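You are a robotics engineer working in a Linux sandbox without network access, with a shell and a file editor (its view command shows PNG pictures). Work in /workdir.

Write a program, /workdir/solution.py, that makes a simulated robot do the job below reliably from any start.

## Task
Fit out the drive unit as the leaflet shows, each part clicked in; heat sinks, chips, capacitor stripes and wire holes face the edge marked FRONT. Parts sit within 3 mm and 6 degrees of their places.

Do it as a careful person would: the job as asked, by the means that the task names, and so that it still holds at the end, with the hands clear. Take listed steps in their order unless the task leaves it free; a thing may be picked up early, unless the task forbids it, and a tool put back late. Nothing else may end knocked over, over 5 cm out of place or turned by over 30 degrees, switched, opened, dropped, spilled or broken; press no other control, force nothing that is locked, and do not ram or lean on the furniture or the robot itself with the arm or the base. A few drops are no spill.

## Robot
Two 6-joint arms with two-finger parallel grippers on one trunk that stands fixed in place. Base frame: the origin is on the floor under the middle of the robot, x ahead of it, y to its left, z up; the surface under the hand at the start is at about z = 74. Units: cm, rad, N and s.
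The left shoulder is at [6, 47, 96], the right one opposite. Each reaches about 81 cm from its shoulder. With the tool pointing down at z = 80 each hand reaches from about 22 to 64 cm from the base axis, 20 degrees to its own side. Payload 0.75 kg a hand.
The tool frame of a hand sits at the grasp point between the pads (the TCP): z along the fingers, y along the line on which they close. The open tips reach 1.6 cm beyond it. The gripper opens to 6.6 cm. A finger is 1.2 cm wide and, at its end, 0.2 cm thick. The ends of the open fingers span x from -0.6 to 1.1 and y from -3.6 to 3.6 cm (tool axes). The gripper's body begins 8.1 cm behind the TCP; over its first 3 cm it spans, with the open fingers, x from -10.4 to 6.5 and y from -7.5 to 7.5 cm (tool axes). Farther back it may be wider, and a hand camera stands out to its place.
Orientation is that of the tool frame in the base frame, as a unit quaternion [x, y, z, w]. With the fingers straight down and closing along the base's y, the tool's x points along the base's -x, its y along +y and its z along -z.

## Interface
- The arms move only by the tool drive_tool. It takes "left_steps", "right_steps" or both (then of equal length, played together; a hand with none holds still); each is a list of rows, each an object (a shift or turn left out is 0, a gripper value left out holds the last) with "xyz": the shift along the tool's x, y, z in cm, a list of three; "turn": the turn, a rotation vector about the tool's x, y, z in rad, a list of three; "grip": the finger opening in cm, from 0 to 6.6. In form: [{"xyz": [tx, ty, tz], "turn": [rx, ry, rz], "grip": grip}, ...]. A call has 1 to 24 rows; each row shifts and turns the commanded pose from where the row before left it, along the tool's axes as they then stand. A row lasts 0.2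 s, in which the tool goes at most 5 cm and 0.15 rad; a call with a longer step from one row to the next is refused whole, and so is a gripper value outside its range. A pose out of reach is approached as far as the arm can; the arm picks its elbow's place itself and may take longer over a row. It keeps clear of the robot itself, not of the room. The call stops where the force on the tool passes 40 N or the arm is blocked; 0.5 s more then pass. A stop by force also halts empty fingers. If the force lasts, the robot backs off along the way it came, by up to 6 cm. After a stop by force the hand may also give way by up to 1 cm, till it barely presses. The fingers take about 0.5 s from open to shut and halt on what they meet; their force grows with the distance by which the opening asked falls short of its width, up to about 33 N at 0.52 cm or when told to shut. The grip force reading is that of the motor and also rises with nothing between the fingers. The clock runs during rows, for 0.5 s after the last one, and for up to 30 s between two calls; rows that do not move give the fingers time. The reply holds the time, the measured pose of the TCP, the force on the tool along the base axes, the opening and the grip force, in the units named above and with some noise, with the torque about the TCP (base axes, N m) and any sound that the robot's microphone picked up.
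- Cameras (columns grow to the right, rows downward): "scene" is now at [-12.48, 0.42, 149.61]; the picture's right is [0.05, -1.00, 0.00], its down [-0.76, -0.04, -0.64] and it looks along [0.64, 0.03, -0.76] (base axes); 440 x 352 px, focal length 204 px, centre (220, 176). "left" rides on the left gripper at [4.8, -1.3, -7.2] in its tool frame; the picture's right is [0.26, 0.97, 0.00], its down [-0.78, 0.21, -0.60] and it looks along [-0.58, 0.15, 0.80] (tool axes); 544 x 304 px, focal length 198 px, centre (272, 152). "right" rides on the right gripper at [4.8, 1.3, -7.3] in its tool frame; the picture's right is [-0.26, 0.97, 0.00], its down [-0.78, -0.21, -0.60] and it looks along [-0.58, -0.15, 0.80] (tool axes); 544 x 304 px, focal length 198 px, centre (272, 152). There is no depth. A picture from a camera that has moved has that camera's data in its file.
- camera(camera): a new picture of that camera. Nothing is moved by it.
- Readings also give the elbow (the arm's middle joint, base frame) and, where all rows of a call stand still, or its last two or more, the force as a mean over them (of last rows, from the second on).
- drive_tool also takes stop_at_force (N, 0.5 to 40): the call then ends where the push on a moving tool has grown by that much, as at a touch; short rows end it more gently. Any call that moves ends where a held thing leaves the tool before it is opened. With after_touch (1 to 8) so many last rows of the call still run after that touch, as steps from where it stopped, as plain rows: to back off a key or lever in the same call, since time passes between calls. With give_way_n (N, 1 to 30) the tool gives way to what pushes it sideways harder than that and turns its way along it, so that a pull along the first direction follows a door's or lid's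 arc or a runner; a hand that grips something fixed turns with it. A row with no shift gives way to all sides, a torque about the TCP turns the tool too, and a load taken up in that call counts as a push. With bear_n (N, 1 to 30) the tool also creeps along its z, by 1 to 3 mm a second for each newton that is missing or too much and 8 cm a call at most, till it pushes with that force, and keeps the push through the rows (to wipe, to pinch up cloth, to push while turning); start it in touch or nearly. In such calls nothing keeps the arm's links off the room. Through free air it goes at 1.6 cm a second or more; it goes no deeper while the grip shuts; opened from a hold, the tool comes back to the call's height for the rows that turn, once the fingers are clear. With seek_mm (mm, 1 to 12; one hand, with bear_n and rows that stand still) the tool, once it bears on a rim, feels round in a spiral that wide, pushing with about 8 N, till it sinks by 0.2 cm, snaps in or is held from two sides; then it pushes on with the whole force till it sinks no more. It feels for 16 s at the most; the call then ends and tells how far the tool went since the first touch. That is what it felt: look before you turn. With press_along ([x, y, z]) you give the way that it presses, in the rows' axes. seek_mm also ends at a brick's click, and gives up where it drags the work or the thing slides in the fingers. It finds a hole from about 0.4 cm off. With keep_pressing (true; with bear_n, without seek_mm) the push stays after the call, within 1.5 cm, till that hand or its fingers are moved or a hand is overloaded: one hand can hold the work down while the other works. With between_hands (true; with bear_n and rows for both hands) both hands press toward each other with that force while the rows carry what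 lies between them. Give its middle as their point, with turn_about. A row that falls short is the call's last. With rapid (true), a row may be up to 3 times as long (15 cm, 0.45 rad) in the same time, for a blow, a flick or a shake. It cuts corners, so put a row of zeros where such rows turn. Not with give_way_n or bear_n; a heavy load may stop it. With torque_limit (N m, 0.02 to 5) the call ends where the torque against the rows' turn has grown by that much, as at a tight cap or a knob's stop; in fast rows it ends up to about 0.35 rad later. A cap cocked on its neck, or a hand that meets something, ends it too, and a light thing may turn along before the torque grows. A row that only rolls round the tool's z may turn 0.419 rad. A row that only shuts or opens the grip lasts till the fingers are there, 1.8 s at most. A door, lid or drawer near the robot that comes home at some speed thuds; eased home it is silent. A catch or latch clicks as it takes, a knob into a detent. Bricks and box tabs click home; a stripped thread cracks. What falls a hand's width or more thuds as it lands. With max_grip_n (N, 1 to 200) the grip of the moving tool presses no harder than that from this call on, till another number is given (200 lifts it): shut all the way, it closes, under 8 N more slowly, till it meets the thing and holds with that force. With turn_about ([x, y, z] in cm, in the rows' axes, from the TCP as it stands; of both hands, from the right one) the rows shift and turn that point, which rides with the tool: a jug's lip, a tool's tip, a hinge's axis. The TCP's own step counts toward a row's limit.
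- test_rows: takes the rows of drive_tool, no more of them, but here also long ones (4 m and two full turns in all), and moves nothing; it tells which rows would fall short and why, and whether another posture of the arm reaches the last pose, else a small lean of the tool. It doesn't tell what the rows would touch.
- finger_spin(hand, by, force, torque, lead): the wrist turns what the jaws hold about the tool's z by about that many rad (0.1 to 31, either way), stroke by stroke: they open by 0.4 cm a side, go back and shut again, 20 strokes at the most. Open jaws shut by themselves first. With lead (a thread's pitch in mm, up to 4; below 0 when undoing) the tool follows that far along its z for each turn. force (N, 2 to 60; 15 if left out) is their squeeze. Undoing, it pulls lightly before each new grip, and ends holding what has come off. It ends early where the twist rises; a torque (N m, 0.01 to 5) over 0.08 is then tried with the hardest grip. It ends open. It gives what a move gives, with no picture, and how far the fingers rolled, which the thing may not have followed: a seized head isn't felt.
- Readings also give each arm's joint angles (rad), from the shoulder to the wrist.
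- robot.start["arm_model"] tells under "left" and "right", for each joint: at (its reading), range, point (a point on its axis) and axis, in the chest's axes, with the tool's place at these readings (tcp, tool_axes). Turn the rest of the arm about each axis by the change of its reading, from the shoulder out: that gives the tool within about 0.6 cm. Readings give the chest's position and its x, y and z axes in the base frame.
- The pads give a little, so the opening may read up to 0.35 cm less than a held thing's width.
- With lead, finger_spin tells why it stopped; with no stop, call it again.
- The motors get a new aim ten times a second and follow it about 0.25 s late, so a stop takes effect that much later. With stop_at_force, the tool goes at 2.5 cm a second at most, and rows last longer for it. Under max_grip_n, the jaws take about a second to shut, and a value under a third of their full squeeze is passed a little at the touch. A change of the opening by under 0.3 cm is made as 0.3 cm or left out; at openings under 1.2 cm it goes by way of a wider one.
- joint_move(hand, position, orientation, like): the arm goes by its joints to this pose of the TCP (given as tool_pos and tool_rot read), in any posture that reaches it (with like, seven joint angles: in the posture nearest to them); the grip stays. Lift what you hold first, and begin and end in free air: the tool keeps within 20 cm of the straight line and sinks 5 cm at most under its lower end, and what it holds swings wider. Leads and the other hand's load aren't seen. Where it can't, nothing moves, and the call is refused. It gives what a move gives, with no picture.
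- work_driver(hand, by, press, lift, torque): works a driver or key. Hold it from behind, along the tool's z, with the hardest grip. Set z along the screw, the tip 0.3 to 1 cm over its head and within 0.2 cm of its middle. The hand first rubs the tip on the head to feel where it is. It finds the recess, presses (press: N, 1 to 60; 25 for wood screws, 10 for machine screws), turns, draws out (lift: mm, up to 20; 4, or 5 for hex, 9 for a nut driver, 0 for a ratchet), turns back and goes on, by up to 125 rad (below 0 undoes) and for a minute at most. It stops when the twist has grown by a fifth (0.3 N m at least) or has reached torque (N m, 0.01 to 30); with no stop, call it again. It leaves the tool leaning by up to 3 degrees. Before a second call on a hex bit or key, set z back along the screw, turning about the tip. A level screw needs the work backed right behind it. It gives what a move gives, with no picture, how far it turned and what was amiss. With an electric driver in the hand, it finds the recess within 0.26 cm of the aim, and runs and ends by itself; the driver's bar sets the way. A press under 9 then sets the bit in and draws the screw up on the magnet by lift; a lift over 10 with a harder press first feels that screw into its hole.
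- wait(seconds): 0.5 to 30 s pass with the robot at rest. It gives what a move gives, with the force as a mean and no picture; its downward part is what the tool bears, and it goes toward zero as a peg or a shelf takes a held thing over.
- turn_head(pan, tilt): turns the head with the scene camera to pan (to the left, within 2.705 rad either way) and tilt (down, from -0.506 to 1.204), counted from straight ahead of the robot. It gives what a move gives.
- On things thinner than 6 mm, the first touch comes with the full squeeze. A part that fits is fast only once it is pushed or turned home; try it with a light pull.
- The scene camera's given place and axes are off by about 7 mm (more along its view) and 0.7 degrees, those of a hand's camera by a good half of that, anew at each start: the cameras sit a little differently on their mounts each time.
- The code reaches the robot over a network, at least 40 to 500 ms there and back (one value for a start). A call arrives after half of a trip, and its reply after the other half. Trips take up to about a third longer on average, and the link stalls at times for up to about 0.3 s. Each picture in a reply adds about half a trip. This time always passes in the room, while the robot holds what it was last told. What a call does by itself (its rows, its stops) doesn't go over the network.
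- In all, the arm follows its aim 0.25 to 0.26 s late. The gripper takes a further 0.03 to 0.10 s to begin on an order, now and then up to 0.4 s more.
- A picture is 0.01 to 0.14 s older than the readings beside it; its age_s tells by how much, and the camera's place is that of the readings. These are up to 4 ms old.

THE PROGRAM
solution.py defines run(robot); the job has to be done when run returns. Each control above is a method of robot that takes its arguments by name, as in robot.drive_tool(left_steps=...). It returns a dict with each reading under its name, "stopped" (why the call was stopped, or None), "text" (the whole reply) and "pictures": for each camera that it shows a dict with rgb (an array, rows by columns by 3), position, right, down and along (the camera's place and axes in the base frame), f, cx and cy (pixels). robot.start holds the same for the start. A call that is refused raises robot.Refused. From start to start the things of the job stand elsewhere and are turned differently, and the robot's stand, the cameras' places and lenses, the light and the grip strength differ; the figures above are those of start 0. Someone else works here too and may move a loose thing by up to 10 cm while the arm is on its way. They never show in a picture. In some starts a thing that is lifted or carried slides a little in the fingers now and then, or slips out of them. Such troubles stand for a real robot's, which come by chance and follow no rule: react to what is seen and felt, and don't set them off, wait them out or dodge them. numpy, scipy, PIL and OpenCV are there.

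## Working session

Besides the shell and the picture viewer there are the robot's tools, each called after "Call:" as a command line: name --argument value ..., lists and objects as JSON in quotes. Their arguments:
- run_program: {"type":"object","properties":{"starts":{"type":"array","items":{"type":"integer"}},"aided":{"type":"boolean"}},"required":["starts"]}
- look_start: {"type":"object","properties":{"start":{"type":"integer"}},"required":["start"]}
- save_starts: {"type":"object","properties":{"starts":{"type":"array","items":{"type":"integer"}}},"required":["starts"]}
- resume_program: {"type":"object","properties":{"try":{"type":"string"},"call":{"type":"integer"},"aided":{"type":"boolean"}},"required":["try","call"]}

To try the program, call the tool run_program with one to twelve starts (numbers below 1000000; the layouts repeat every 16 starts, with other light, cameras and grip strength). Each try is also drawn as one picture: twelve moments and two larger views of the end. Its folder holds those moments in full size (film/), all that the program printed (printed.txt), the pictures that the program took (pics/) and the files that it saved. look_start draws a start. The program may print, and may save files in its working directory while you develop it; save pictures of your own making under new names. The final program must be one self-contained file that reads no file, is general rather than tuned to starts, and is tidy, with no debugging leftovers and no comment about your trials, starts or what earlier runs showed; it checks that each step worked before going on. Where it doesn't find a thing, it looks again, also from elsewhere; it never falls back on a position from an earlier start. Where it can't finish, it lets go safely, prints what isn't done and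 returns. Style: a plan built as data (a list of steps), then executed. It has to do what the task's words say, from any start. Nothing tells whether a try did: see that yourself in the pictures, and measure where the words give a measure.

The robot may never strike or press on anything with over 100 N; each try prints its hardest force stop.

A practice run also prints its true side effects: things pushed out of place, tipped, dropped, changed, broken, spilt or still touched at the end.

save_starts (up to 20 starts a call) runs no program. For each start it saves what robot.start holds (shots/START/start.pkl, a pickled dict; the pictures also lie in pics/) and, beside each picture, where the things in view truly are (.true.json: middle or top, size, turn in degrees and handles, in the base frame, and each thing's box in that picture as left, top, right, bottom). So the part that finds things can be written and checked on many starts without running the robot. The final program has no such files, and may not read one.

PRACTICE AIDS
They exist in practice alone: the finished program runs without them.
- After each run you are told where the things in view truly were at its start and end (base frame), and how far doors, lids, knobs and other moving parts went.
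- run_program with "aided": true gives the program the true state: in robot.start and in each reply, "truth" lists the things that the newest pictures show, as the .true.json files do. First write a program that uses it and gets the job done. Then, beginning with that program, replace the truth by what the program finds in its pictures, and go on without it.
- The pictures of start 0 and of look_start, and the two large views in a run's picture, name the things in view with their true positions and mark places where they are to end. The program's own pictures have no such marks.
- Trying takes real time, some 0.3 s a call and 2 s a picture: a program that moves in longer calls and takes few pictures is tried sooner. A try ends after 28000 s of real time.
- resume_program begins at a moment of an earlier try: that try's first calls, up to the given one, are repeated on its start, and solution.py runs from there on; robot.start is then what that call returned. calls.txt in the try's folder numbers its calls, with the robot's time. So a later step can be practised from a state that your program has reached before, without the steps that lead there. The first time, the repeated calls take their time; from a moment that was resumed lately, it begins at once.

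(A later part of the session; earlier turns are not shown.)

```bash
cd /workdir && cat src/e_room.py src/e_scan.py
```

```text
# ---------------------------------------------------------------- keeping clear

Box = namedtuple('Box', 'pose half')


def box_of(pose, low, high):
    low, high = np.asarray(low, float), np.asarray(high, float)
    return Box(pose @ pose_of((low + high) / 2), (high - low) / 2)


def boxes_of(kind, pose):
    low, high = kind.shape.low, kind.shape.high
    if kind.sort == 'card':
        return [box_of(pose, (low[0], -high[1], 0), high), box_of(pose, low + (0.6, 0, 1.9), high - (0.6, 0, 0.2))]
    return [box_of(pose, low, high)]


BENCH = box_of(np.eye(4), (-50, -150, 0), (150, 150, TABLE))
STAND = box_of(np.eye(4), (-40, -70, 80), (17, 70, 84.5))
CLUTTER = box_of(np.eye(4), (-50, -150, 0), (150, 150, TABLE + 4))


def distances(box, points):
    """How far points lie outside a box; inside, below 0."""
    beyond = np.abs((points - box.pose[:3, 3]) @ box.pose[:3, :3]) - box.half
    return norm(np.maximum(beyond, 0), axis=-1) + np.minimum(beyond.max(-1), 0)


def clearance(boxes, balls, far=3.0):
    """The least gap, up to far, between the boxes and each set of balls (x, y, z, radius)."""
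    flat = balls.reshape(-1, 4)
    gaps = np.full(len(flat), far)
    low, high = (np.ascontiguousarray((flat[:, :3] + sign * (flat[:, 3:] + far)).T) for sign in (-1, 1))
    for box in boxes:
        middle, extent = box.pose[:3, 3:], (np.abs(box.pose[:3, :3]) @ box.half)[:, None]
        near = np.flatnonzero(((low < middle + extent) & (high > middle - extent)).all(0))
        gaps[near] = np.minimum(gaps[near], distances(box, flat[near, :3]) - flat[near, 3])
    return gaps.reshape(balls.shape[:-1]).min(-1, initial=far)


def gap_between(balls, others):
    """The least gap between each set of balls and one other set."""
    return (cdist(balls.reshape(-1, 4)[:, :3], others[:, :3]) - others[:, 3] - balls.reshape(-1, 4)[:, 3:]).reshape(
        balls.shape[:-2] + (-1,)).min(-1)


def placed(poses, balls):
    middles = balls[..., :3] @ np.swapaxes(poses[..., :3, :3], -1, -2) + poses[..., None, :3, 3]
    return np.concatenate([middles, np.broadcast_to(balls[..., 3:], middles.shape[:-1] + (1,))], -1)


@lru_cache(None)
def shut_hand(side):
    """Balls that cover the gripper, with a margin round its body but none at the fingertips, and how they open."""
    balls = [(x, 0, z, 3.9, 0) for x in (-8.3, -4.5) for z in (-11.2, -13.5)]
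    balls += [(0, y, -10.4, 3.4, 0) for y in (-5.6, -2.8, 0, 2.8, 5.6)]
    balls += [(5.2, -1.4 * side, -8.6, 2.1, 0), (3.5, -0.8 * side, -11.5, 2.8, 0), (0, 0, -14, 4.2, 0), (0, 0, -17, 4.2, 0)]
    loops = finger_loops(0, 1)
    for loop in [loops[0] + (loops[1] - loops[0]) * t for t in (0, 0.25, 0.5, 0.75, 1, 1.3)] + loops[2:10:2]:
        points = np.vstack([loop, (loop[0] + loop[1]) / 2, (loop[2] + loop[3]) / 2])
        balls += [(x, y * finger, z, 0.05 * (1.6 - z), finger / 2) for x, y, z in points for finger in (1, -1)]
    return np.array(balls)[:, :4], np.array(balls)[:, 4:] * (0, 1, 0, 0)


BODY, TIPS = np.s_[:13], np.s_[13:85]


def hand_balls(side, gaps, which=np.s_[:]):
    balls, opening = shut_hand(side)
    return balls[which] + np.asarray(gaps)[..., None, None] * opening[which]


def part_balls(shape):
    grid = np.array(list(itertools.product(*np.linspace(shape.low, shape.high, 3).T)))
    return np.c_[grid, np.zeros(len(grid))]


def link_balls(arm, joints):
    elbow, wrist, _ = arm.links(joints)
    middles = [arm.shoulder + (elbow - arm.shoulder) * t for t in (0.6, 0.8)]
    middles = np.stack(middles + [elbow + (wrist - elbow) * t for t in np.linspace(0, 1, 7)], -2)
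    return np.concatenate([middles, np.full(middles.shape[:-1] + (1,), 5.5)], -1)


def arm_balls(arm, joints, gap):
    """Balls that cover an arm, its gripper and what it holds."""
    balls = hand_balls(arm.side, gap)
    if arm.part:
        balls = np.vstack([balls, placed(arm.hold, part_balls(arm.part.shape))])
    return np.concatenate([placed(pose_of(arm.errors[6:9]) @ arm.links(joints)[2], balls), link_balls(arm, joints)], -2)


class Part:
    """A loose part with its pose and the information on that pose."""

    def __init__(self, name, pose, info):
        self.name, self.pose, self.info = name, pose, info
        self.kind, self.shape = KINDS[name], KINDS[name].shape
        self.score, self.rivals, self.looks, self.sunk = 0.0, [], 0, 0.0

    @property
    def middle(self):
        return carry(self.pose, self.shape.middle)

    def turned(self, angle):
        return pose_of(self.middle, rot_z(angle)) @ pose_of(-self.middle) @ self.pose

    def like(self, other, angle, height=0.35):
        return (self.name == other.name and abs(self.middle[2] - other.middle[2]) < height
                and min(apart(pose, other.pose)[1] for pose in self.pose @ twins_of(self.kind)) < angle)


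class Room:
    """What is known about the things on the bench."""

    def __init__(self):
        self.board = self.tray = None
        self.leaflet, self.parts, self.filled = [], [], ()

    def supports(self, without=None):
        """Boxes for what a part can lie on."""
        boxes = [BENCH]
        if self.tray is not None:
            boxes += [box_of(self.tray, (-x, -10.8, 0), (x, 10.8, z)) for x, z in ((10.6, 1.3), (11.9, 0.4))]
        if self.board is not None:
            boxes.append(box_of(self.board, (-13.9, -9.65, 0), (13.9, 9.65, PCB)))
            for step in PLAN:
                kind, seat = KINDS[step.part], self.board @ seat_of(step)
                x, y = np.array(kind.socket.outer) / 2
                boxes.append(box_of(seat, (-x, -y, -0.2), (x, y, kind.socket.top - FLOOR)))
                if step in self.filled and step is not without:
                    boxes += boxes_of(kind, seat)
        return boxes

    def boxes(self, without=None):
        loose = [box for part in self.parts if part is not without for box in boxes_of(part.kind, part.pose)]
        return [STAND] + self.leaflet + self.supports(without) + loose

    def heights(self, places):
        """The height of the support at each place."""
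        tops = np.full(len(places), TABLE)
        for box in self.supports():
            over = (np.abs((places - box.pose[:3, 3]) @ box.pose[:3, :2]) < box.half[:2]).all(1)
            tops = np.maximum(tops, over * (box.pose[2, 3] + box.half[2]))
        return tops

    def lying(self, name, pose):
        """A part at a rough pose; it may lean where its support is uneven."""
        kind = KINDS[name]
        middle = kind.shape.middle
        uneven = np.ptp(self.heights(carry(pose, middle + 1.1 * (part_balls(kind.shape)[:, :3] - middle)))) > 0.1
        lean = 0.2 if uneven or kind.sort == 'card' else 0.008
        info = belief(pose[:3, :3], (0.6, 0.6, 0.4 if uneven else 0.2), (lean, lean, 0.2))
        if kind.sort == 'card' and pose[2, 2] > 0.9:
            info = belief(np.eye(3), (0.6, 0.6, 0.2), (0.02, 0.005, 0.2))
        about = adjoint(pose_of(-middle))
        return Part(name, pose, about.T @ info @ about)

    def add(self, part):
        """Lists a part as resting on its support, and keeps how much lower it was seen."""
        corners = carry(part.pose, part.shape.quads.reshape(-1, 3))
        sunk = (np.minimum(self.heights(corners), self.heights(0.6 * corners + 0.4 * part.middle)) - corners[:, 2]).max()
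        if part.kind.sort == 'card' and part.pose[2, 2] > 0.9:
            sunk = TABLE + SLOT_FLOOR - part.pose[2, 3]
        part.sunk = sunk if abs(sunk) < 1.2 else 0.0
        for rival in part.rivals:
            rival.pose = shifted(rival.pose, part.sunk * Z)
        self.parts.append(part)

    def off_board(self, places):
        """How far places lie beside the board."""
        return distances(box_of(self.board, (-14, -10, -50), (14, 10, 50)), places)

    def shape(self):
        shape = Shape()
        shape.cap(oblong(50, 0, (200, 300), TABLE), 'mat')
        shape.band(*(carry(self.board, oblong(0, 0, size, z)) for size, z in (((28.5, 20), 0), ((27.7, 19.2), 1))), 'fin')
        shape.join(board_shape(self.filled), self.board)
        if self.tray is not None:
            shape.join(TRAY, self.tray)
        for part in self.parts:
            shape.join(part.shape, part.pose)
        return shape.done()


# ---------------------------------------------------------------- telling things by their colours

# How much darker and brighter than its paint a surface may look, as logarithms.
SHADES = dict(mat=(-0.42, 0.3), steel=(-0.7, 0.3), white=(-0.55, 0.3), fin=(-1.2, 0.5), sleeve=(-0.6, 0.12),
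              hole=(-1, 0.5), tan=(-1.0, 0.2), copper=(-0.9, 0.25), black=(-0.8, 0.25), navy=(-0.7, 0.35))
FACES = [np.eye(3), rot_x(np.pi), rot_x(np.pi / 2), rot_y(np.pi / 2), rot_x(-np.pi / 2), rot_y(-np.pi / 2)]
Blob = namedtuple('Blob', 'place pixel names whole')


def tones_of(rgb):
    return np.log(np.asarray(rgb, 'f') + 12) @ np.array([[1, -0.5, 1 / 3], [-1, -0.5, 1 / 3], [0, 1, 1 / 3]], 'f')


def misfit(tones, paint):
    """How unlike a paint each pixel is, from 0 to 5."""
    u, v, light = tones_of(PAINT[paint])
    vivid, (darkest, brightest) = np.hypot(u, v), SHADES.get(paint, (-0.7, 0.2))
    axes = np.array([[u, v, 0], [-v, u, 0], [0, 0, vivid]]) / vivid / [[0.05 + 0.2 * vivid], [0.035 + 0.07 * vivid], [0.1]]
    off = np.abs(cv2.transform(tones, np.c_[axes, -axes @ (u, v, light + (darkest + brightest) / 2)]))
    off[..., 2] = (off[..., 2] - 5 * (brightest - darkest)).clip(0)
    return np.minimum(cv2.transform(off * off, np.full((1, 3), 0.5)), 5)


def opened(mask, size):
    return cv2.morphologyEx(mask.astype(np.uint8), cv2.MORPH_OPEN, np.ones((size, size), np.uint8))


def islands(mask, least=1):
    """The pixel places of each connected area, the largest first."""
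    _, labels, stats, _ = cv2.connectedComponentsWithStats(mask.astype(np.uint8))
    order = 1 + np.argsort(-stats[1:, cv2.CC_STAT_AREA])
    return [np.argwhere(labels == i)[:, ::-1] + 0.5 for i in order if stats[i, cv2.CC_STAT_AREA] >= least]


def hull_of(pixels, like):
    return cv2.fillConvexPoly(np.zeros(like.shape, np.uint8), cv2.convexHull(pixels.astype(np.int32)), 1)


def rests_of(kind):
    """The ways a part can lie."""
    if kind.sort == 'capacitor':
        return FACES[:2] + [FACES[2] @ rot_z(roll) for roll in np.arange(6) * np.pi / 3]
    if kind.paint == 'navy':
        return FACES[::2]
    return FACES[:{1: 6, 2: 4, 4: 3}[kind.turns]]


class Scan:
    """A view read against what is known of the room."""

    def __init__(self, view, room):
        self.view, self.room = view, room
        rgb = blur(view.rgb.astype('f'), 0.5)
        red, green, blue = (few := rgb[::3, ::3].reshape(-1, 3)).T
        bluish = few[(blue > 1.15 * red) & (blue < 2 * red) & (green > 1.08 * red) & (blue > green) & (blue > 70)]
        tones = tones_of(rgb * np.float32(PAINT['mat'] / np.median(np.vstack([bluish, [PAINT['mat']] * 300]), 0)))
        self.misfits = {paint: misfit(tones, paint) for paint in PAINT}
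        self.misfits['fin'] = np.min([self.misfits[mirrored] for mirrored in ('fin', 'steel', 'sleeve', 'mat')], 0)
        patches = islands(opened(self.misfits['mat'] < 1, 5), 300)
        self.mat = hull_of(np.vstack(patches + [np.zeros((0 if patches else 1, 2))]), view.free)
        self.known = self.near = self.ground = None

    def expect(self):
        """Works out how unlike the known things and the mat each pixel is."""
        view, shape = self.view, self.room.shape()
        faces, self.near = view.draw(carry(inverse(view.pose), shape.quads))
        paints = np.r_[0, np.array([list(PAINT).index(p) for p in shape.paints])[shape.patch]][faces]
        self.ground = np.full(faces.shape, 5, 'f')
        for i in np.flatnonzero(np.bincount(paints.ravel())):
            np.minimum(self.ground, self.misfits[list(PAINT)[i]], self.ground, where=grow(np.uint8(paints == i), 2) > 0)
        self.known = self.mat | (paints > 0)
        for box in self.room.leaflet + [STAND]:
            outline = Shape()
            outline.box(0, 0, 2 * box.half[:2], -box.half[2], box.half[2], 'white')
            self.known &= view.draw(carry(inverse(view.pose) @ box.pose, outline.quads))[1] <= self.near
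        self.ground[self.known == 0] = 1.5

    def blobs(self, afar=False):
        """The spots that nothing known accounts for."""
        view = self.view
        self.expect()
        usable = self.known * (view.free > 0)
        likest = np.min([self.misfits[paint] for paint in {kind.paint for kind in KINDS.values()} | {'black', 'steel'}], 0)
        odd = (self.ground > (3.5 if afar else likest + 2)) * usable
        edge = grow(np.pad(1 - usable[1:-1, 1:-1], 1, constant_values=1), 3)
        odd = opened(odd, 2) if afar else opened(cv2.morphologyEx(odd, cv2.MORPH_CLOSE, np.ones((3, 3))), 3)
        blobs = []
        for pixels in islands(odd, 6):
            pixel = pixels.mean(0)
            place = view.places(pixel, TABLE + 1.5)
            place = view.places(pixel, self.room.heights(place[None])[0] + 1.5)
            u, v = pixels.T.astype(int)
            each = (carry(inverse(view.pose), place)[2] / view.f) ** 2
            areas = {name: (self.misfits[kind.paint][v, u] < 2).sum() * each for name, kind in KINDS.items()}
            names = [name for name in KINDS if areas[name] > max(0.25 * max(areas.values()), 0.2)]
            if len(u) * each > 1.2:
                blobs.append(Blob(place, pixel, names or ['capacitor'], not edge[v, u].any()))
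        return blobs

    def hides(self, part, near):
        """Where a known thing is well in front of a part that has these inverse depths."""
        return self.near > near * (1 + self.near * (0.3 if part.kind.sort == 'card' and part.pose[2, 2] > 0.9 else 1.2))

    def shown(self, part):
        """Row, column and paint of the pixels at which a part is in sight."""
        view, shape, pose = self.view, part.shape, inverse(self.view.pose) @ part.pose
        faces, near = view.draw(carry(pose, shape.quads))
        v, u = np.nonzero(faces * ~self.hides(part, near) * view.free)
        return v, u, np.array(shape.paints)[shape.patch[faces[v, u] - 1]]

    def lacks(self, part):
        """Whether a part ought to be in plain sight and is not."""
        v, u, paints = self.shown(part)
        there = grow(opened(self.misfits[part.kind.paint] < 3, 2), 2)[v, u][paints == part.kind.paint]
        return len(there) > 250 and there.mean() < 0.2

    def guesses(self, name, pixel):
        """Rough poses of a part near a pixel, each after its score and the name."""
        view, kind = self.view, KINDS[name]
        shape, camera = kind.shape, inverse(view.pose)
        around = circle(0, 0, 1.2, 0, 6) + view.places(pixel, TABLE + 2)
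        levels = set(self.room.heights(around).round(1))
        levels |= {TABLE + 0.4} if TABLE + 1.3 in levels else set()
        size = view.f * norm(shape.high - shape.low) / max(carry(camera, around[0])[2], 6)
        scale = max(1, round(size / 26))
        reach, half = 8, int(0.7 * size / scale) + 1
        paints = sorted(set(shape.paints))
        maps = np.dstack([shrink(cv2.getRectSubPix((self.ground - self.misfits[paint]) * view.free,
                                                   (2 * scale * (half + reach),) * 2, tuple(pixel - 0.5)), scale) for paint in paints])
        windows = np.lib.stride_tricks.sliding_window_view(maps, (2 * half, 2 * half, len(paints)))
        inks = np.vstack([np.zeros(len(paints)), np.array(shape.paints)[shape.patch, None] == paints]).astype('f')
        centre = (np.array([view.cx, view.cy]) - pixel) / scale + half
        lies = [(rot_z(yaw * DEG) @ rest, floor - ((shape.quads - shape.middle) @ rest[2]).min())
                for floor in levels for rest in rests_of(kind)
                for yaw in range(0, 360 // kind.turns if abs(rest[2, 2]) > 0.5 else 360, 15)]
        stamps = []
        for rot, height in lies:
            quads = carry(camera @ pose_of(view.places(pixel, height), rot), shape.quads - shape.middle)
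            stamps.append(inks[draw(quads, view.f / scale, *centre, 2 * half, 2 * half)[0]].ravel())
        found = []
        for (rot, height), scores in zip(lies, np.array(stamps) @ windows.reshape(-1, len(stamps[0])).T):
            place = view.places(pixel + scale * (np.array(divmod(scores.argmax(), 2 * reach + 1))[::-1] - reach), height)
            score = scores.max() * scale ** 2 * (1.1 if rot[2, 2] > 0.9 else 1)
            found.append((score, name, pose_of(place - rot @ shape.middle, rot)))
        return found

    def refine(self, part, odds=1.0, reach=0):
        """A part fitted to this view and scored."""
        view, pose = self.view, inverse(self.view.pose) @ part.pose
        near = grow(view.draw(carry(pose, part.shape.quads))[1], 3)
        clear = view.without((near > 0) & self.hides(part, near))
        start = slide(clear, part.shape, pose, 2, reach)[1] if reach else pose
        fit = Fit(clear, part.shape, start, (2, 2, 1, 1, 1), part.info, pose)
        part = Part(part.name, view.pose @ fit.pose, part.info + fit.info)
        v, u, paints = self.shown(part)
        gain = self.ground[v, u].sum() - sum(self.misfits[paint][v, u] @ (paints == paint) for paint in set(paints))
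        part.match, part.gain = fit.match, gain / (len(u) + 30)
        if fit.match > 0.55 and gain > 0.9 * (len(u) + 30):
            part.score = odds * (gain + 4 * fit.evidence()) * (1.04 if part.pose[2, 2] > 0.9 else 1)
        return part

    def follow(self, part, odds=1.0):
        """A part that is known from another view, fitted to this one."""
        info = np.linalg.inv(np.linalg.inv(part.info) + np.diag(np.repeat((0.35, 0.8 * DEG), 3) ** 2))
        return self.refine(Part(part.name, part.pose, info), odds, 14)

    def recognise(self, names, pixel, earlier=None):
        """The part that lies at a pixel, with the rivals that are nearly as likely; or None."""
        rough = sorted((guess for name in names for guess in self.guesses(name, pixel)), key=lambda guess: -guess[0])
        chosen = []
        for score, name, pose in rough:
            if len(chosen) == 10 or score <= 0.75 * rough[0][0]:
                break
            part = self.room.lying(name, pose)
            if not any(part.like(other, 0.4) for other in chosen):
                chosen.append(part)
        found = [self.refine(part, 0.9) for part in chosen]
        found += [self.follow(rival, rival.score / earlier.score) for rival in earlier.rivals] if earlier else []
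        found.sort(key=lambda part: -part.score)
        if not found or found[0].score <= 0:
            return None
        for part in found:
            if part.score > 0.82 * found[0].score and not any(part.like(other, 0.15) for other in found[0].rivals):
                found[0].rivals.append(part)
        found[0].looks = earlier.looks + 1 if earlier else 1
        return found[0]

    def slab(self, shape, paints, height, turns):
        """The pose of a large, flat thing of these paints on the mat; or None."""
        view = self.view
        mask = np.uint8(np.min([self.misfits[paint] for paint in paints], 0) < 2.5) * self.mat * (view.free > 0)
        fits = []
        for pixels in islands(opened(cv2.morphologyEx(mask, cv2.MORPH_CLOSE, np.ones((7, 7))), 11), 400)[:2]:
            middle, _, angle = cv2.minAreaRect(view.places(pixels, TABLE + height)[:, :2].astype('f'))
            for quarter in range(4 // turns):
                pose = inverse(view.pose) @ pose_of((*middle, TABLE), rot_z((angle + 90 * quarter) * DEG))
                start = slide(view, shape, pose, 1, 6, (-0.08, 0, 0.08))[1]
                fits.append(Fit(view, shape, start, (1,) * 4, belief(np.eye(3), (3, 3, 0.1), (0.005, 0.005, 0.2)), pose))
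        fit = max(fits, key=Fit.evidence, default=None)
        return level(view.pose @ fit.pose) if fit and fit.match > 0.5 else None

    def leaflet(self):
        """A box round the leaflet, which leans back from the mat, in a list that may be empty."""
        view = self.view
        for pixels in islands(opened(self.misfits['white'] < 1.5, 2) & self.mat, 200)[:1]:
            lowest = [(u, pixels[pixels[:, 0] == u, 1].max() + 0.5) for u in np.unique(pixels[:, 0])]
            places = view.places(lowest, TABLE)[:, :2]
            along, through = cv2.fitLine(places.astype('f'), cv2.DIST_L1, 0, 0.01, 0.01).reshape(2, 2)
            edge = places[np.abs((places - through) @ (along[1], -along[0])) < 2]
            foot = pose_of((*(edge[0] + edge[-1]) / 2, TABLE), rot_z(-np.arctan(along[0] / along[1])))
            start = slide(view, LEAFLET, inverse(view.pose) @ foot, 1, 4)[1]
            prior = belief(np.eye(3), (2, 2, 0.05), (0.01, 0.02, 0.1))
            fit = Fit(view, LEAFLET, start, (1,) * 4, prior, inverse(view.pose) @ foot)
            foot = level(view.pose @ fit.pose) if fit.match > 0.3 else foot
            return [box_of(foot @ pose_of(rot=rot_y(0.46)), (-0.3, -21.5, 0), (20, 21.5, 30))]
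        return []
```

```bash
cd /workdir && cat src/f_body.py
```

```text
# ---------------------------------------------------------------- moving

BACK_OFF, LIFT = 5.5, 6.0


class Setback(Exception):
    """Something did not go as meant; the step is taken up again from what is seen then."""


def eased(length):
    """Fractions of a way that is this many full rows long, starting and ending gently."""
    for count in itertools.count(1):
        speeds = np.minimum(np.minimum(np.arange(1, count + 1), np.arange(count, 0, -1)) / 3, 1)
        if speeds.sum() >= length:
            return np.cumsum(speeds) / speeds.sum()


class Body:
    """The two arms and their moves."""

    def __init__(self, robot, room):
        self.robot, self.room = robot, room
        self.arms = [Arm(name, robot.start) for name in ('left', 'right')]
        self.chance, self.clicks = np.random.default_rng(0), 0

    def other(self, arm):
        return self.arms[arm is self.arms[0]]

    def note(self, reply):
        for arm in self.arms:
            arm.note(reply)
            if reply['stopped']:
                arm.aim, arm.strain = arm.reading, np.zeros(6)
        self.clicks += 'snap' in reply['text']
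        return reply

    def play(self, arm, rows, **options):
        try:
            return self.note(self.robot.drive_tool(**{f'{arm.name}_steps': rows}, **options))
        except self.robot.Refused as refusal:
            raise Setback(str(refusal)) from None

    def drive(self, arm, aims, grip=None):
        """Plays commanded poses, one to a row."""
        for first in range(0, len(aims), 24):
            poses = [arm.aim, *aims[first:first + 24]]
            steps = [step_between(a, b).tolist() for a, b in zip(poses, poses[1:])]
            rows = [dict(xyz=step[:3], turn=step[3:]) for step in steps]
            if grip is not None and first == 0:
                rows[0]['grip'] = float(grip)
            reply = self.play(arm, rows)
            if reply['stopped']:
                raise Setback(reply['stopped'])
            if 'out of reach' in reply['text']:
                # A stop makes the commanded pose known again.
                arm.aim = arm.reading
                self.play(arm, [dict(xyz=[0, 0, -0.25])] * 4 + [dict(xyz=[0, 0, 0.25])] * 4, stop_at_force=0.5)
                raise Setback(f'the {arm.name} arm fell short')
            arm.aim = poses[-1]
            for change in np.diff(arm.angles(np.array(poses)), axis=0):
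                arm.strain = np.clip(arm.strain + change, -PLAY, PLAY)
        return reply

    def grip(self, arm, gap, rows=1):
        return self.drive(arm, [arm.aim] * rows, gap)

    def line(self, start, end, speed):
        step = step_between(start, end)
        return [stepped(start, step * t) for t in eased(max(norm(step[:3]) / speed, norm(step[3:]) / 0.1))]

    def swing(self, arm, way):
        """Commanded poses along a way through joint angles."""
        aims = []
        for a, b in zip(way, way[1:]):
            samples = arm.counted(np.linspace(a, b, 9))
            length = 8 * max(max(d / 4.6, r / 0.142) for d, r in map(apart, samples, samples[1:]))
            aims += list(arm.counted(a + eased(length)[:, None] * (b - a)))
        return aims

    def room_for(self, arm, joints, gap, boxes):
        """For each set of joint angles the gaps to the known things, to what may lie about and to the other arm."""
        other, balls = self.other(arm), arm_balls(arm, joints, gap)
        others = arm_balls(other, other.joints, other.gap)
        return np.stack([clearance(boxes, balls), clearance([CLUTTER], balls), gap_between(balls, others)], -1)

    def way_to(self, arm, start, goal, gap):
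        """Joint angles to pass through so that the arm stays clear."""
        boxes = self.room.boxes()
        ends = np.minimum(self.room_for(arm, np.array([start, goal]), gap, boxes), 2.8)

        def shortfall(way):
            joints = np.vstack([np.linspace(a, b, 2 + int(np.abs(b - a) @ (30, 30, 20, 10, 10, 5))) for a, b in zip(way, way[1:])])
            places = arm.links(joints)[2][:, :3, 3]
            wanted = np.minimum(ends + 0.25 * cdist(places, places[[0, -1]])[..., None] - 0.3, 2.8).min(1)
            return (wanted - self.room_for(arm, joints, gap, boxes)).max()

        def raised(joints, by, fold):
            return np.clip(joints + (0, -by - fold, 1.6 * fold, 0, by - 0.6 * fold, 0), LOWEST, HIGHEST)

        ways = [[start, goal]]
        for by, fold in ((0.1, 0), (0.1, 0.2), (0.22, 0), (0.22, 0.35), (0.35, 0.6)):
            a, b = raised(start, by, fold), raised(goal, by, fold)
            ways += [[start, b, goal], [start, a, goal], [start, a, b, goal]]
        for _ in range(25):
            a, b = (raised(j + self.chance.normal(0, 0.2, 6), *self.chance.uniform(0, 0.4, 2)) for j in (start, goal))
            ways.append([start, a, b, goal])
        tried = []
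        for way in ways:
            tried.append(shortfall(way))
            if tried[-1] <= 0:
                break
        if min(tried) > 1.5:
            raise Setback(f'no clear way for the {arm.name} arm')
        return ways[np.argmin(tried)]

    def travel(self, arm, pose, grip=None):
        """Goes through free air to a pose, roughly."""
        start, goal = arm.angles(arm.aim) + arm.errors[:6], arm.joints_for(pose)
        if slack(goal) < -0.1:
            raise Setback(f'out of reach for the {arm.name} arm')
        way = self.way_to(arm, start, goal, arm.gap if grip is None else grip)
        self.drive(arm, self.swing(arm, way), grip)

    def glide(self, arm, pose, speed=1.5, grip=None):
        """Goes straight to a pose, commanding each soft joint as far ahead as it will trail."""
        poses = [arm.reading] + self.line(arm.reading, arm.counted(arm.joints_for(pose)), speed)
        joints = arm.angles(np.array(poses))
        lead, strain, aims = arm.angles(arm.aim) - joints[0] - arm.strain, arm.strain, []
        for before, after in zip(joints, joints[1:]):
            change = after - before
            strain = np.clip(strain + np.where(np.abs(change) > 0.001, 12 * change, 0), -PLAY, PLAY)
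            aims += [before + lead + strain] * (not aims) + [after + lead + strain]
        return self.drive(arm, list(arm.links(np.array(aims))[2]), grip)

    def nudge(self, arm, change):
        """Turns joints a little, taking up their play first."""
        strain = np.clip(arm.strain + 8 * change, -PLAY, PLAY)
        return self.turn(arm, change + (strain - arm.strain) * (1, 0.75, 0, 1, 1, 1))

    def turn(self, arm, change, rows=1):
        joints = arm.angles(arm.aim) + np.linspace(0, change, rows + 1)[1:]
        return self.drive(arm, list(arm.links(joints)[2]))

    def settle(self, arm, pose, point=TIP, within=(0.1, 0.1, 0.12), moves=5):
        """Brings a point of the hand to where it would be at a pose."""
        for _ in range(moves):
            miss = carry(pose, point) - carry(arm.pose, point)
            LOG('  settle', miss, dstep(arm.pose, pose)[3:])  #D
            if norm(miss / (0.4, 0.4, 0.9)) > 1 or apart(arm.pose, pose)[1] > 2 * DEG:
                self.glide(arm, pose, 1.0)
            elif norm(miss[:2] / within[:2]) > 1 or abs(miss[2]) > within[2]:
                self.nudge(arm, arm.change_for(point, miss if abs(miss[2]) > within[2] else miss[:2]))
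            else:
                break
        if norm((carry(pose, point) - carry(arm.pose, point)) / np.add(within, (0.5, 0.5, 0.9))) > 1:
            raise Setback(f'the {arm.name} hand does not get to its place')

    def press(self, arm, foot, goal, rim, force):
        """Steers the foot of a held part down past a rim to a place and pushes, up to a force; tells whether it clicked."""
        lead = arm.angles(arm.aim) - arm.angles(arm.reading) - arm.strain
        sink, push = arm.change_for(foot, -Z), -arm.slopes(foot)[2] / STIFFNESS
        spring, clicks = sink[1] / push[1], self.clicks
        load, share, pauses, owed = 0.0, 0.8, 5, -0.5 * arm.strain * (0, 0, 1, 0, 0, 0)
        for _ in range(32):
            miss = goal - carry(arm.pose, foot)
            steering = load < 4 and -miss[2] > rim - 0.35
            step = 0.22 if steering else 0.3 if load < 5 else 0.45
            if steering and pauses and -miss[2] < rim + 0.45 and norm(miss[:2]) > 0.14:
                step, pauses = 0.04, pauses - 1
            aside = arm.change_for(foot, 0.75 * miss[:2] * steering)
            play = np.clip(arm.strain + 8 * aside, -PLAY, PLAY) - arm.strain
            ahead = step * (share * sink + (1 - share) * spring * push * (load > 1))
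            change = aside + play * (1, 0, 0, 0, 0, 0) + owed + ahead
            change[1] = step * sink[1]
            felt = self.turn(arm, change, 2)[f'{arm.name}_contact_force'][2] - 2
            sunk = goal[2] - miss[2] - carry(arm.pose, foot)[2]
            gained = max(0.0, min(load + (step - sunk) * spring, felt)) - load
            load, share = load + gained, np.clip(sunk / step, 0.15, 0.9) if step > 0.1 else 0.7
            owed = gained * push + (sunk * sink - ahead) * (not steering)
            LOG('  press', carry(arm.pose, foot) - goal, 'load', load, felt, step)  #D
            if self.clicks > clicks or load > force or felt > force + 6 or miss[2] + sunk > 1.0:
                break
        self.turn(arm, arm.angles(arm.reading) + lead - arm.angles(arm.aim), 3)
        arm.strain = np.zeros(6)
        return self.clicks > clicks

    def lift(self, arm):
        """Raises a hand, first with a light pull; tells whether what it holds came along."""
        start = arm.pose
        for _ in range(2):
            self.glide(arm, shifted(start, 1.3 * Z))
            if arm.pose[2, 3] > start[2, 3] + 0.55:
                self.glide(arm, shifted(start, LIFT * Z))
                return True
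        self.turn(arm, arm.angles(arm.reading) - arm.angles(arm.aim), 4)
        return False

    def viewpoint(self, arm, place, distance=10.0, unlike=()):
        """A clear pose from which the arm's camera sees a place, not along the given lines of sight; or None."""
        away = place - arm.shoulder
        tilts, spins = (a.ravel() * DEG for a in np.meshgrid(np.arange(-15, 76, 15), np.arange(0, 360, 20)))
        rots = rot_z(np.arctan2(away[1], away[0])) @ turns(1, -tilts) @ turns(2, spins) @ DOWN
        poses = poses_of(place - rots @ (0.9 - 0.08 * distance, 0, distance), rots)
        joints = arm.joints_for(poses)
        costs = 3 * tilts ** 2 + 0.4 * np.abs(joints - arm.joints).max(1)
        sights = place - (poses @ arm.mount)[:, :3, 3]
        for sight in unlike:
            costs += 25 * (sights @ sight / norm(sights, axis=1) / norm(sight) - 0.8).clip(0)
        boxes = self.room.boxes()
        for i in np.argsort(costs):
            if slack(joints[i]) > 0 and self.room_for(arm, joints[i], arm.gap, boxes).min() > 2.4:
                return poses[i]
        return None

    def park(self, arm, grip=None):
        pose = pose_of((33, 46 * arm.side, 97), DOWN)
        if apart(arm.pose, pose)[0] > 5:
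            self.travel(arm, pose, grip)
```

```bash
cd /workdir && cat src/g_eyes.py
```

```text
# ---------------------------------------------------------------- looking

# How far a hand's true pose strays from its calibrated one.
STRAY = np.diag(np.repeat((0.06, 0.25 * DEG), 3) ** 2)


class Eyes:
    """Takes pictures, and learns the place of the board and the errors of the arms from them."""

    def __init__(self, body):
        self.body, self.robot, self.room = body, body.robot, body.room
        self.state = np.zeros(33)
        self.doubt = np.diag(np.r_[ARM_SPREADS, ARM_SPREADS, 0, 0, 0] ** 2)
        self.scene, self.hints, self.lost = None, [], []

    def view(self, arm, offer=False):
        """A picture by a hand's camera; the other hand's fingers count as in the way unless they offer a part."""
        SNAP(self)  #D
        view = View(self.robot.camera(camera=arm.name)['pictures'][arm.name])
        view.arm, view.reading = arm, arm.reading
        return self.set_up(view, offer)

    def set_up(self, view, offer=False):
        arm = view.arm
        view.pose = arm.truly(view.reading) @ arm.mount
        view.free = 1 - grow(arm.fingers(view), 2)
        return view.without(self.outline(view, self.body.other(arm), not offer))

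    def outline(self, view, arm, fingers=True):
        """The pixels that an arm covers in a view from elsewhere."""
        camera = inverse(view.pose)
        faces, _ = view.draw(carry(camera @ arm.pose, hand_shape(arm.gap, 11, arm.part, arm.hold).quads))
        mask = grow(np.float32(faces * fingers > 0), 3)
        for *middle, radius in placed(camera, np.vstack([placed(arm.pose, hand_balls(arm.side, 0, BODY)), link_balls(arm, arm.joints)])):
            if middle[2] > radius:
                cv2.circle(mask, view.pixels(np.array(middle)).astype(int).tolist(), int(view.f * radius / middle[2]), 1, -1)
        return mask

    def adopt(self, state):
        self.state = state
        self.body.arms[0].errors, self.body.arms[1].errors = state[:15], state[15:30]
        self.room.board = pose_of((*state[30:32], TABLE), rot_z(state[32]))

    def put_board(self, pose):
        self.adopt(np.r_[self.state[:30], pose[:2, 3], np.arctan2(pose[1, 0], pose[0, 0])])
        self.doubt[30:] = self.doubt[:, 30:] = 0
        self.doubt[30:, 30:] = np.diag((1.5, 1.5, 0.04)) ** 2

    def board_from(self, view, state):
        errors = state[:15] if view.arm.side > 0 else state[15:30]
        return inverse(view.arm.truly(view.reading, errors) @ view.arm.mount) @ pose_of((*state[30:32], TABLE), rot_z(state[32]))

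    def linearised(self, view, state):
        pose = self.board_from(view, state)
        slopes = np.array([step_between(pose, self.board_from(view, state + d)) for d in 1e-4 * np.eye(33)]).T / 1e-4
        lever = adjoint(inverse(view.arm.mount @ pose))
        return pose, slopes, slopes @ self.doubt @ slopes.T + lever @ STRAY @ lever.T

    def sight_board(self, view):
        """The board's pose as this view has it, or None; what is learnt goes into the calibration."""
        shape, arm, clear = board_shape(self.room.filled), view.arm, view
        if arm.part:
            clear = view.without(view.draw(carry(inverse(arm.mount) @ arm.hold, arm.part.shape.quads))[0] > 0)
        self.doubt[30:, 30:] += np.diag((0.02, 0.02, 0.001)) ** 2
        expected, slopes, doubt = self.linearised(view, self.state)
        prior, pose = np.linalg.inv(doubt), expected
        if np.trace(doubt[:3, :3]) > 0.2:
            pose = slide(clear, shape, pose, 4, 45, (-0.06, 0, 0.06))[1]
        fit = Fit(clear, shape, pose, (4, 4, 2, 2, 1, 1), prior, expected)
        miss = step_between(expected, fit.pose)
        LOG('  board', fit.match, miss @ prior @ miss, dstep(expected, fit.pose)); view.fit = fit  #D
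        if fit.match < 0.45 or miss @ prior @ miss > 60:
            return None
        state = self.state
        for _ in range(2):
            expected, slopes, doubt = self.linearised(view, state)
            miss = step_between(expected, fit.pose) + slopes @ (state - self.state)
            state = self.state + self.doubt @ slopes.T @ np.linalg.solve(doubt, miss)
        noise = np.linalg.inv(fit.info + 1e-3 * np.eye(6))
        self.doubt -= self.doubt @ slopes.T @ np.linalg.solve(doubt + noise, slopes @ self.doubt)
        self.adopt(state)
        view.pose = view.arm.truly(view.reading) @ view.arm.mount
        return view.pose @ fit.pose

    def overview(self):
        """The scene camera's picture, with the arms out of the way."""
        for arm in self.body.arms:
            self.body.park(arm)
        view = View(self.robot.camera(camera='scene')['pictures']['scene'])
        view.pose = view.pose if self.scene is None else self.scene
        for arm in self.body.arms:
            view = view.without(self.outline(view, arm))
        return Scan(view, self.room)

    def find_board(self):
        """The board's pose as the scene camera has it; the head turns if it is not in sight."""
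        for pan, tilt in ((0, 0.9), (0.35, 0.95), (-0.35, 0.95), (0, 0.9)):
            scan = self.overview()
            pose = scan.slab(board_shape(self.room.filled), ('pcb', 'leaf'), PCB, 1)
            if pose is not None:
                self.put_board(pose)
                return scan, pose
            self.body.note(self.robot.turn_head(pan=pan, tilt=tilt))
            self.scene = None
        raise Setback('the drive unit is not in sight')

    def keep_board(self, view):
        """The board's pose in a view that ought to show it well; it is sought anew if it has been moved."""
        pose = self.sight_board(view)
        if pose is None:
            self.put_board(self.room.board)
            pose = self.sight_board(view)
        if pose is None:
            self.body.glide(view.arm, shifted(view.arm.pose, 4 * Z))
            self.find_board()
            raise Setback('the drive unit is not where it was')
        return pose

    def calibrate(self, arm):
        """Looks at the board from several sides; tells whether it was seen."""
        away = self.room.board[:3, 3] - arm.shoulder
        heading, reach = rot_z(np.arctan2(away[1], away[0])), min(norm(away[:2]), 56)
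        views = [self.view(arm)]
        for spin, tilt, short, height in ((0, 10, 0, 92), (70, 0, 3, 86), (-70, 15, 2, 87)):
            rot = heading @ rot_y(-tilt * DEG) @ rot_z(spin * DEG) @ DOWN
            for back in range(short, 30, 3):
                pose = pose_of(arm.shoulder * (1, 1, 0) + heading @ (reach - back, 0, height), rot)
                if self.body.room_for(arm, arm.joints_for(pose), OPEN, self.room.boxes()).min() > 2.9:
                    break
            self.body.travel(arm, pose, OPEN)
            views.append(self.view(arm))
        arm.find_mount(views)
        seen = [self.sight_board(self.set_up(view)) is not None for view in views[1:]]
        self.body.park(arm)
        return sum(seen) > 1

    def get_bearings(self):
        """Finds board, leaflet and tray, and calibrates the arms and the scene camera on the board."""
        for arm in self.body.arms:
            scan, board = self.find_board()
            self.room.leaflet = scan.leaflet()
            if not self.calibrate(arm):
                raise Setback(f'the {arm.name} camera does not make out the drive unit')
        camera = scan.view.pose[:3, 3]
        a, b = (carry(pose, PCB * Z) - camera for pose in (board, self.room.board))
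        self.scene = scan.view.pose = pose_of(camera, rot_of(np.cross(a, b) / norm(a) / norm(b)) @ scan.view.pose[:3, :3])
        self.room.leaflet, self.room.tray = scan.leaflet(), scan.slab(TRAY, ('black',), 1.3, 2)

    def sight_tray(self, view):
        fit = Fit(view, TRAY, inverse(view.pose) @ self.room.tray, (4, 4, 2, 2), belief(np.eye(3), (0.5, 0.5, 0.3), 0.012))
        LOG('  tray', fit.match, dstep(self.room.tray, view.pose @ fit.pose))  #D
        if fit.match > 0.55:
            self.room.tray = level(view.pose @ fit.pose)

    def read(self, view, wanted=None):
        """Brings the room up to date with a view; gives the wanted part as it now lies, or None."""
        room = self.room
        for shape, pose, sight in ((board_shape(room.filled), room.board, self.sight_board), (TRAY, room.tray, self.sight_tray)):
            if pose is not None and ((view.draw(carry(inverse(view.pose) @ pose, shape.quads))[0] > 0) * view.free).mean() > 0.07:
                sight(view)
        scan = Scan(view, room)
        if wanted:
            room.parts.remove(wanted)
            self.follow_neighbours(scan, wanted.middle)
            scan.expect()
            pixel = view.pixels(carry(inverse(view.pose), wanted.middle))
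            old = wanted  #D
            wanted = scan.recognise({rival.name for rival in wanted.rivals}, pixel, wanted)
            LOG('  wanted', wanted and (wanted.name, round(wanted.match, 2), round(float(wanted.gain), 1), dstep(old.pose, wanted.pose), len(wanted.rivals)))  #D
            if wanted:
                room.add(wanted)
        scan.expect()
        LOG('  gone', [part.name for part in room.parts if part is not wanted and scan.lacks(part)])  #D
        room.parts = [part for part in room.parts if part is wanted or not scan.lacks(part)]
        for blob in scan.blobs():
            self.explain(scan, blob)
        SAVE('read', overlay(view, room.shape(), inverse(view.pose)))  #D
        return wanted

    def follow_neighbours(self, scan, place):
        """Corrects the places of the parts round a place."""
        for part in [part for part in self.room.parts if norm(part.middle - place) < 6.5]:
            self.room.parts.remove(part)
            scan.expect()
            seen = scan.follow(part)
            if seen.score and seen.match > 0.7 and norm(seen.middle - part.middle) < 1.5:
                for rival, shift in itertools.product(part.rivals, [(seen.middle - part.middle) * (1, 1, 0)]):
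                    rival.pose = shifted(rival.pose, shift)
            self.room.parts.append(part)

    def explain(self, scan, blob):
        """Lists the part that a spot shows, or keeps the spot for a nearer look."""
        sight, missing = blob.place - scan.view.pose[:3, 3], self.missing()
        on_board = self.room.off_board(blob.place) < 0
        names = [name for name in blob.names if name in missing or not on_board]
        if not names or self.known(blob.place) or norm(sight) > 45:
            return
        if blob.whole and norm(sight) < 24 and sight[2] < -0.65 * norm(sight):
            part = scan.recognise(names, blob.pixel)
            LOG('  blob', blob.place, part and (part.name, part.middle, 'up', part.pose[2, :3], round(part.match, 2), round(float(part.gain), 1), len(part.rivals)))  #D
            if part and self.known(part.middle):
                return
            if part and (part.match > 0.7 and part.gain > 1.4 or part.name in missing and not on_board):
                self.room.add(part)
                scan.expect()
                return
        self.hints.append((norm(sight) + 10 * on_board, blob))

    def known(self, place):
        """Whether a known part, loose or fitted, lies at a place."""
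        room = self.room
        things = [(part.shape, part.pose) for part in room.parts]
        things += [(KINDS[step.part].shape, room.board @ seat_of(step)) for step in room.filled]
        return any(distances(box_of(pose, shape.low, shape.high), place) < 0.4 for shape, pose in things)

    def missing(self):
        there = [part.name for part in self.room.parts + [arm.part for arm in self.body.arms if arm.part]]
        return Counter(step.part for step in PLAN if step not in self.room.filled) - Counter(there)

    def look_at(self, place, unlike=()):
        """A near view of a place by a free hand, or None."""
        body = self.body
        for distance, arm in itertools.product((10, 15, 20), sorted(body.arms, key=lambda arm: -arm.side * place[1])):
            if norm(body.other(arm).pose[:3, 3] - place) < 30:
                body.park(body.other(arm))
            pose = body.viewpoint(arm, place, distance, unlike)
            if pose is not None:
                body.travel(arm, pose, OPEN)
                return self.view(arm)
        return None

    def places(self, names, thorough):
        """Where to look for parts of these names, the likeliest places first."""
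        def hinted(within, most):
            for _ in range(most):
                hints = [hint for hint in self.hints if hint[0] < within and not self.known(hint[1].place)
                         and set(hint[1].names) & set(self.missing()) & names]
                if hints:
                    place = min(hints, key=lambda hint: hint[0])[1].place
                    self.hints = [hint for hint in self.hints if norm(hint[1].place - place) > 3]
                    yield place

        yield from self.lost
        yield from hinted(34, 3)
        blobs = sorted(self.overview().blobs(afar=True), key=lambda blob: (not names & set(blob.names), -blob.place[1]))
        yield from (blob.place for blob in blobs if self.room.off_board(blob.place) > 0)
        yield from hinted(45 if thorough else 24, 8)
        yield from (np.array([x, 44 * side, TABLE + 1.5]) for side in (1, -1) for x in (34, 48))
        yield from hinted(45 if thorough else 24, 4)
        if thorough:
            over = carry(self.room.board, list(itertools.product((-9, 0, 9), (-5, 5), [PCB + 1])))
            for place in itertools.chain(over, ((x, y, TABLE + 1.5) for y in range(60, -61, -15) for x in (24, 40, 56, 72))):
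                yield np.array(place)
                yield from hinted(34, 2)

    def search(self, name=None):
        """Looks round for all parts that are still to be fitted, or everywhere for one of a name."""
        def found():
            return any(part.name == name for part in self.room.parts) if name else not self.missing()

        looks = []
        for place in self.places({name} if name else set(KINDS), bool(name)) if self.lost or not found() else ():
            sights = [sight for spot, sight in looks if norm(spot - place) < 3]
            if len(sights) < 2 and not self.known(place):
                LOG(' look at', place, len(sights))  #D
                view = self.look_at(place, sights)
                if view:
                    looks.append((place, place - view.pose[:3, 3]))
                    self.read(view)
            if found():
                break
        self.lost = []

    def make_sure(self, part):
        """Looks at a part from more sides while it might lie another way round."""
        sights = []
        while part and len(part.rivals) > 1 and len(sights) < 3:
            LOG(' make sure', part.name, [round(float(r.score / part.score), 2) for r in part.rivals])  #D
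            view = self.look_at(part.middle, sights)
            if not view:
                break
            sights.append(part.middle - view.pose[:3, 3])
            part = self.read(view, part)
```

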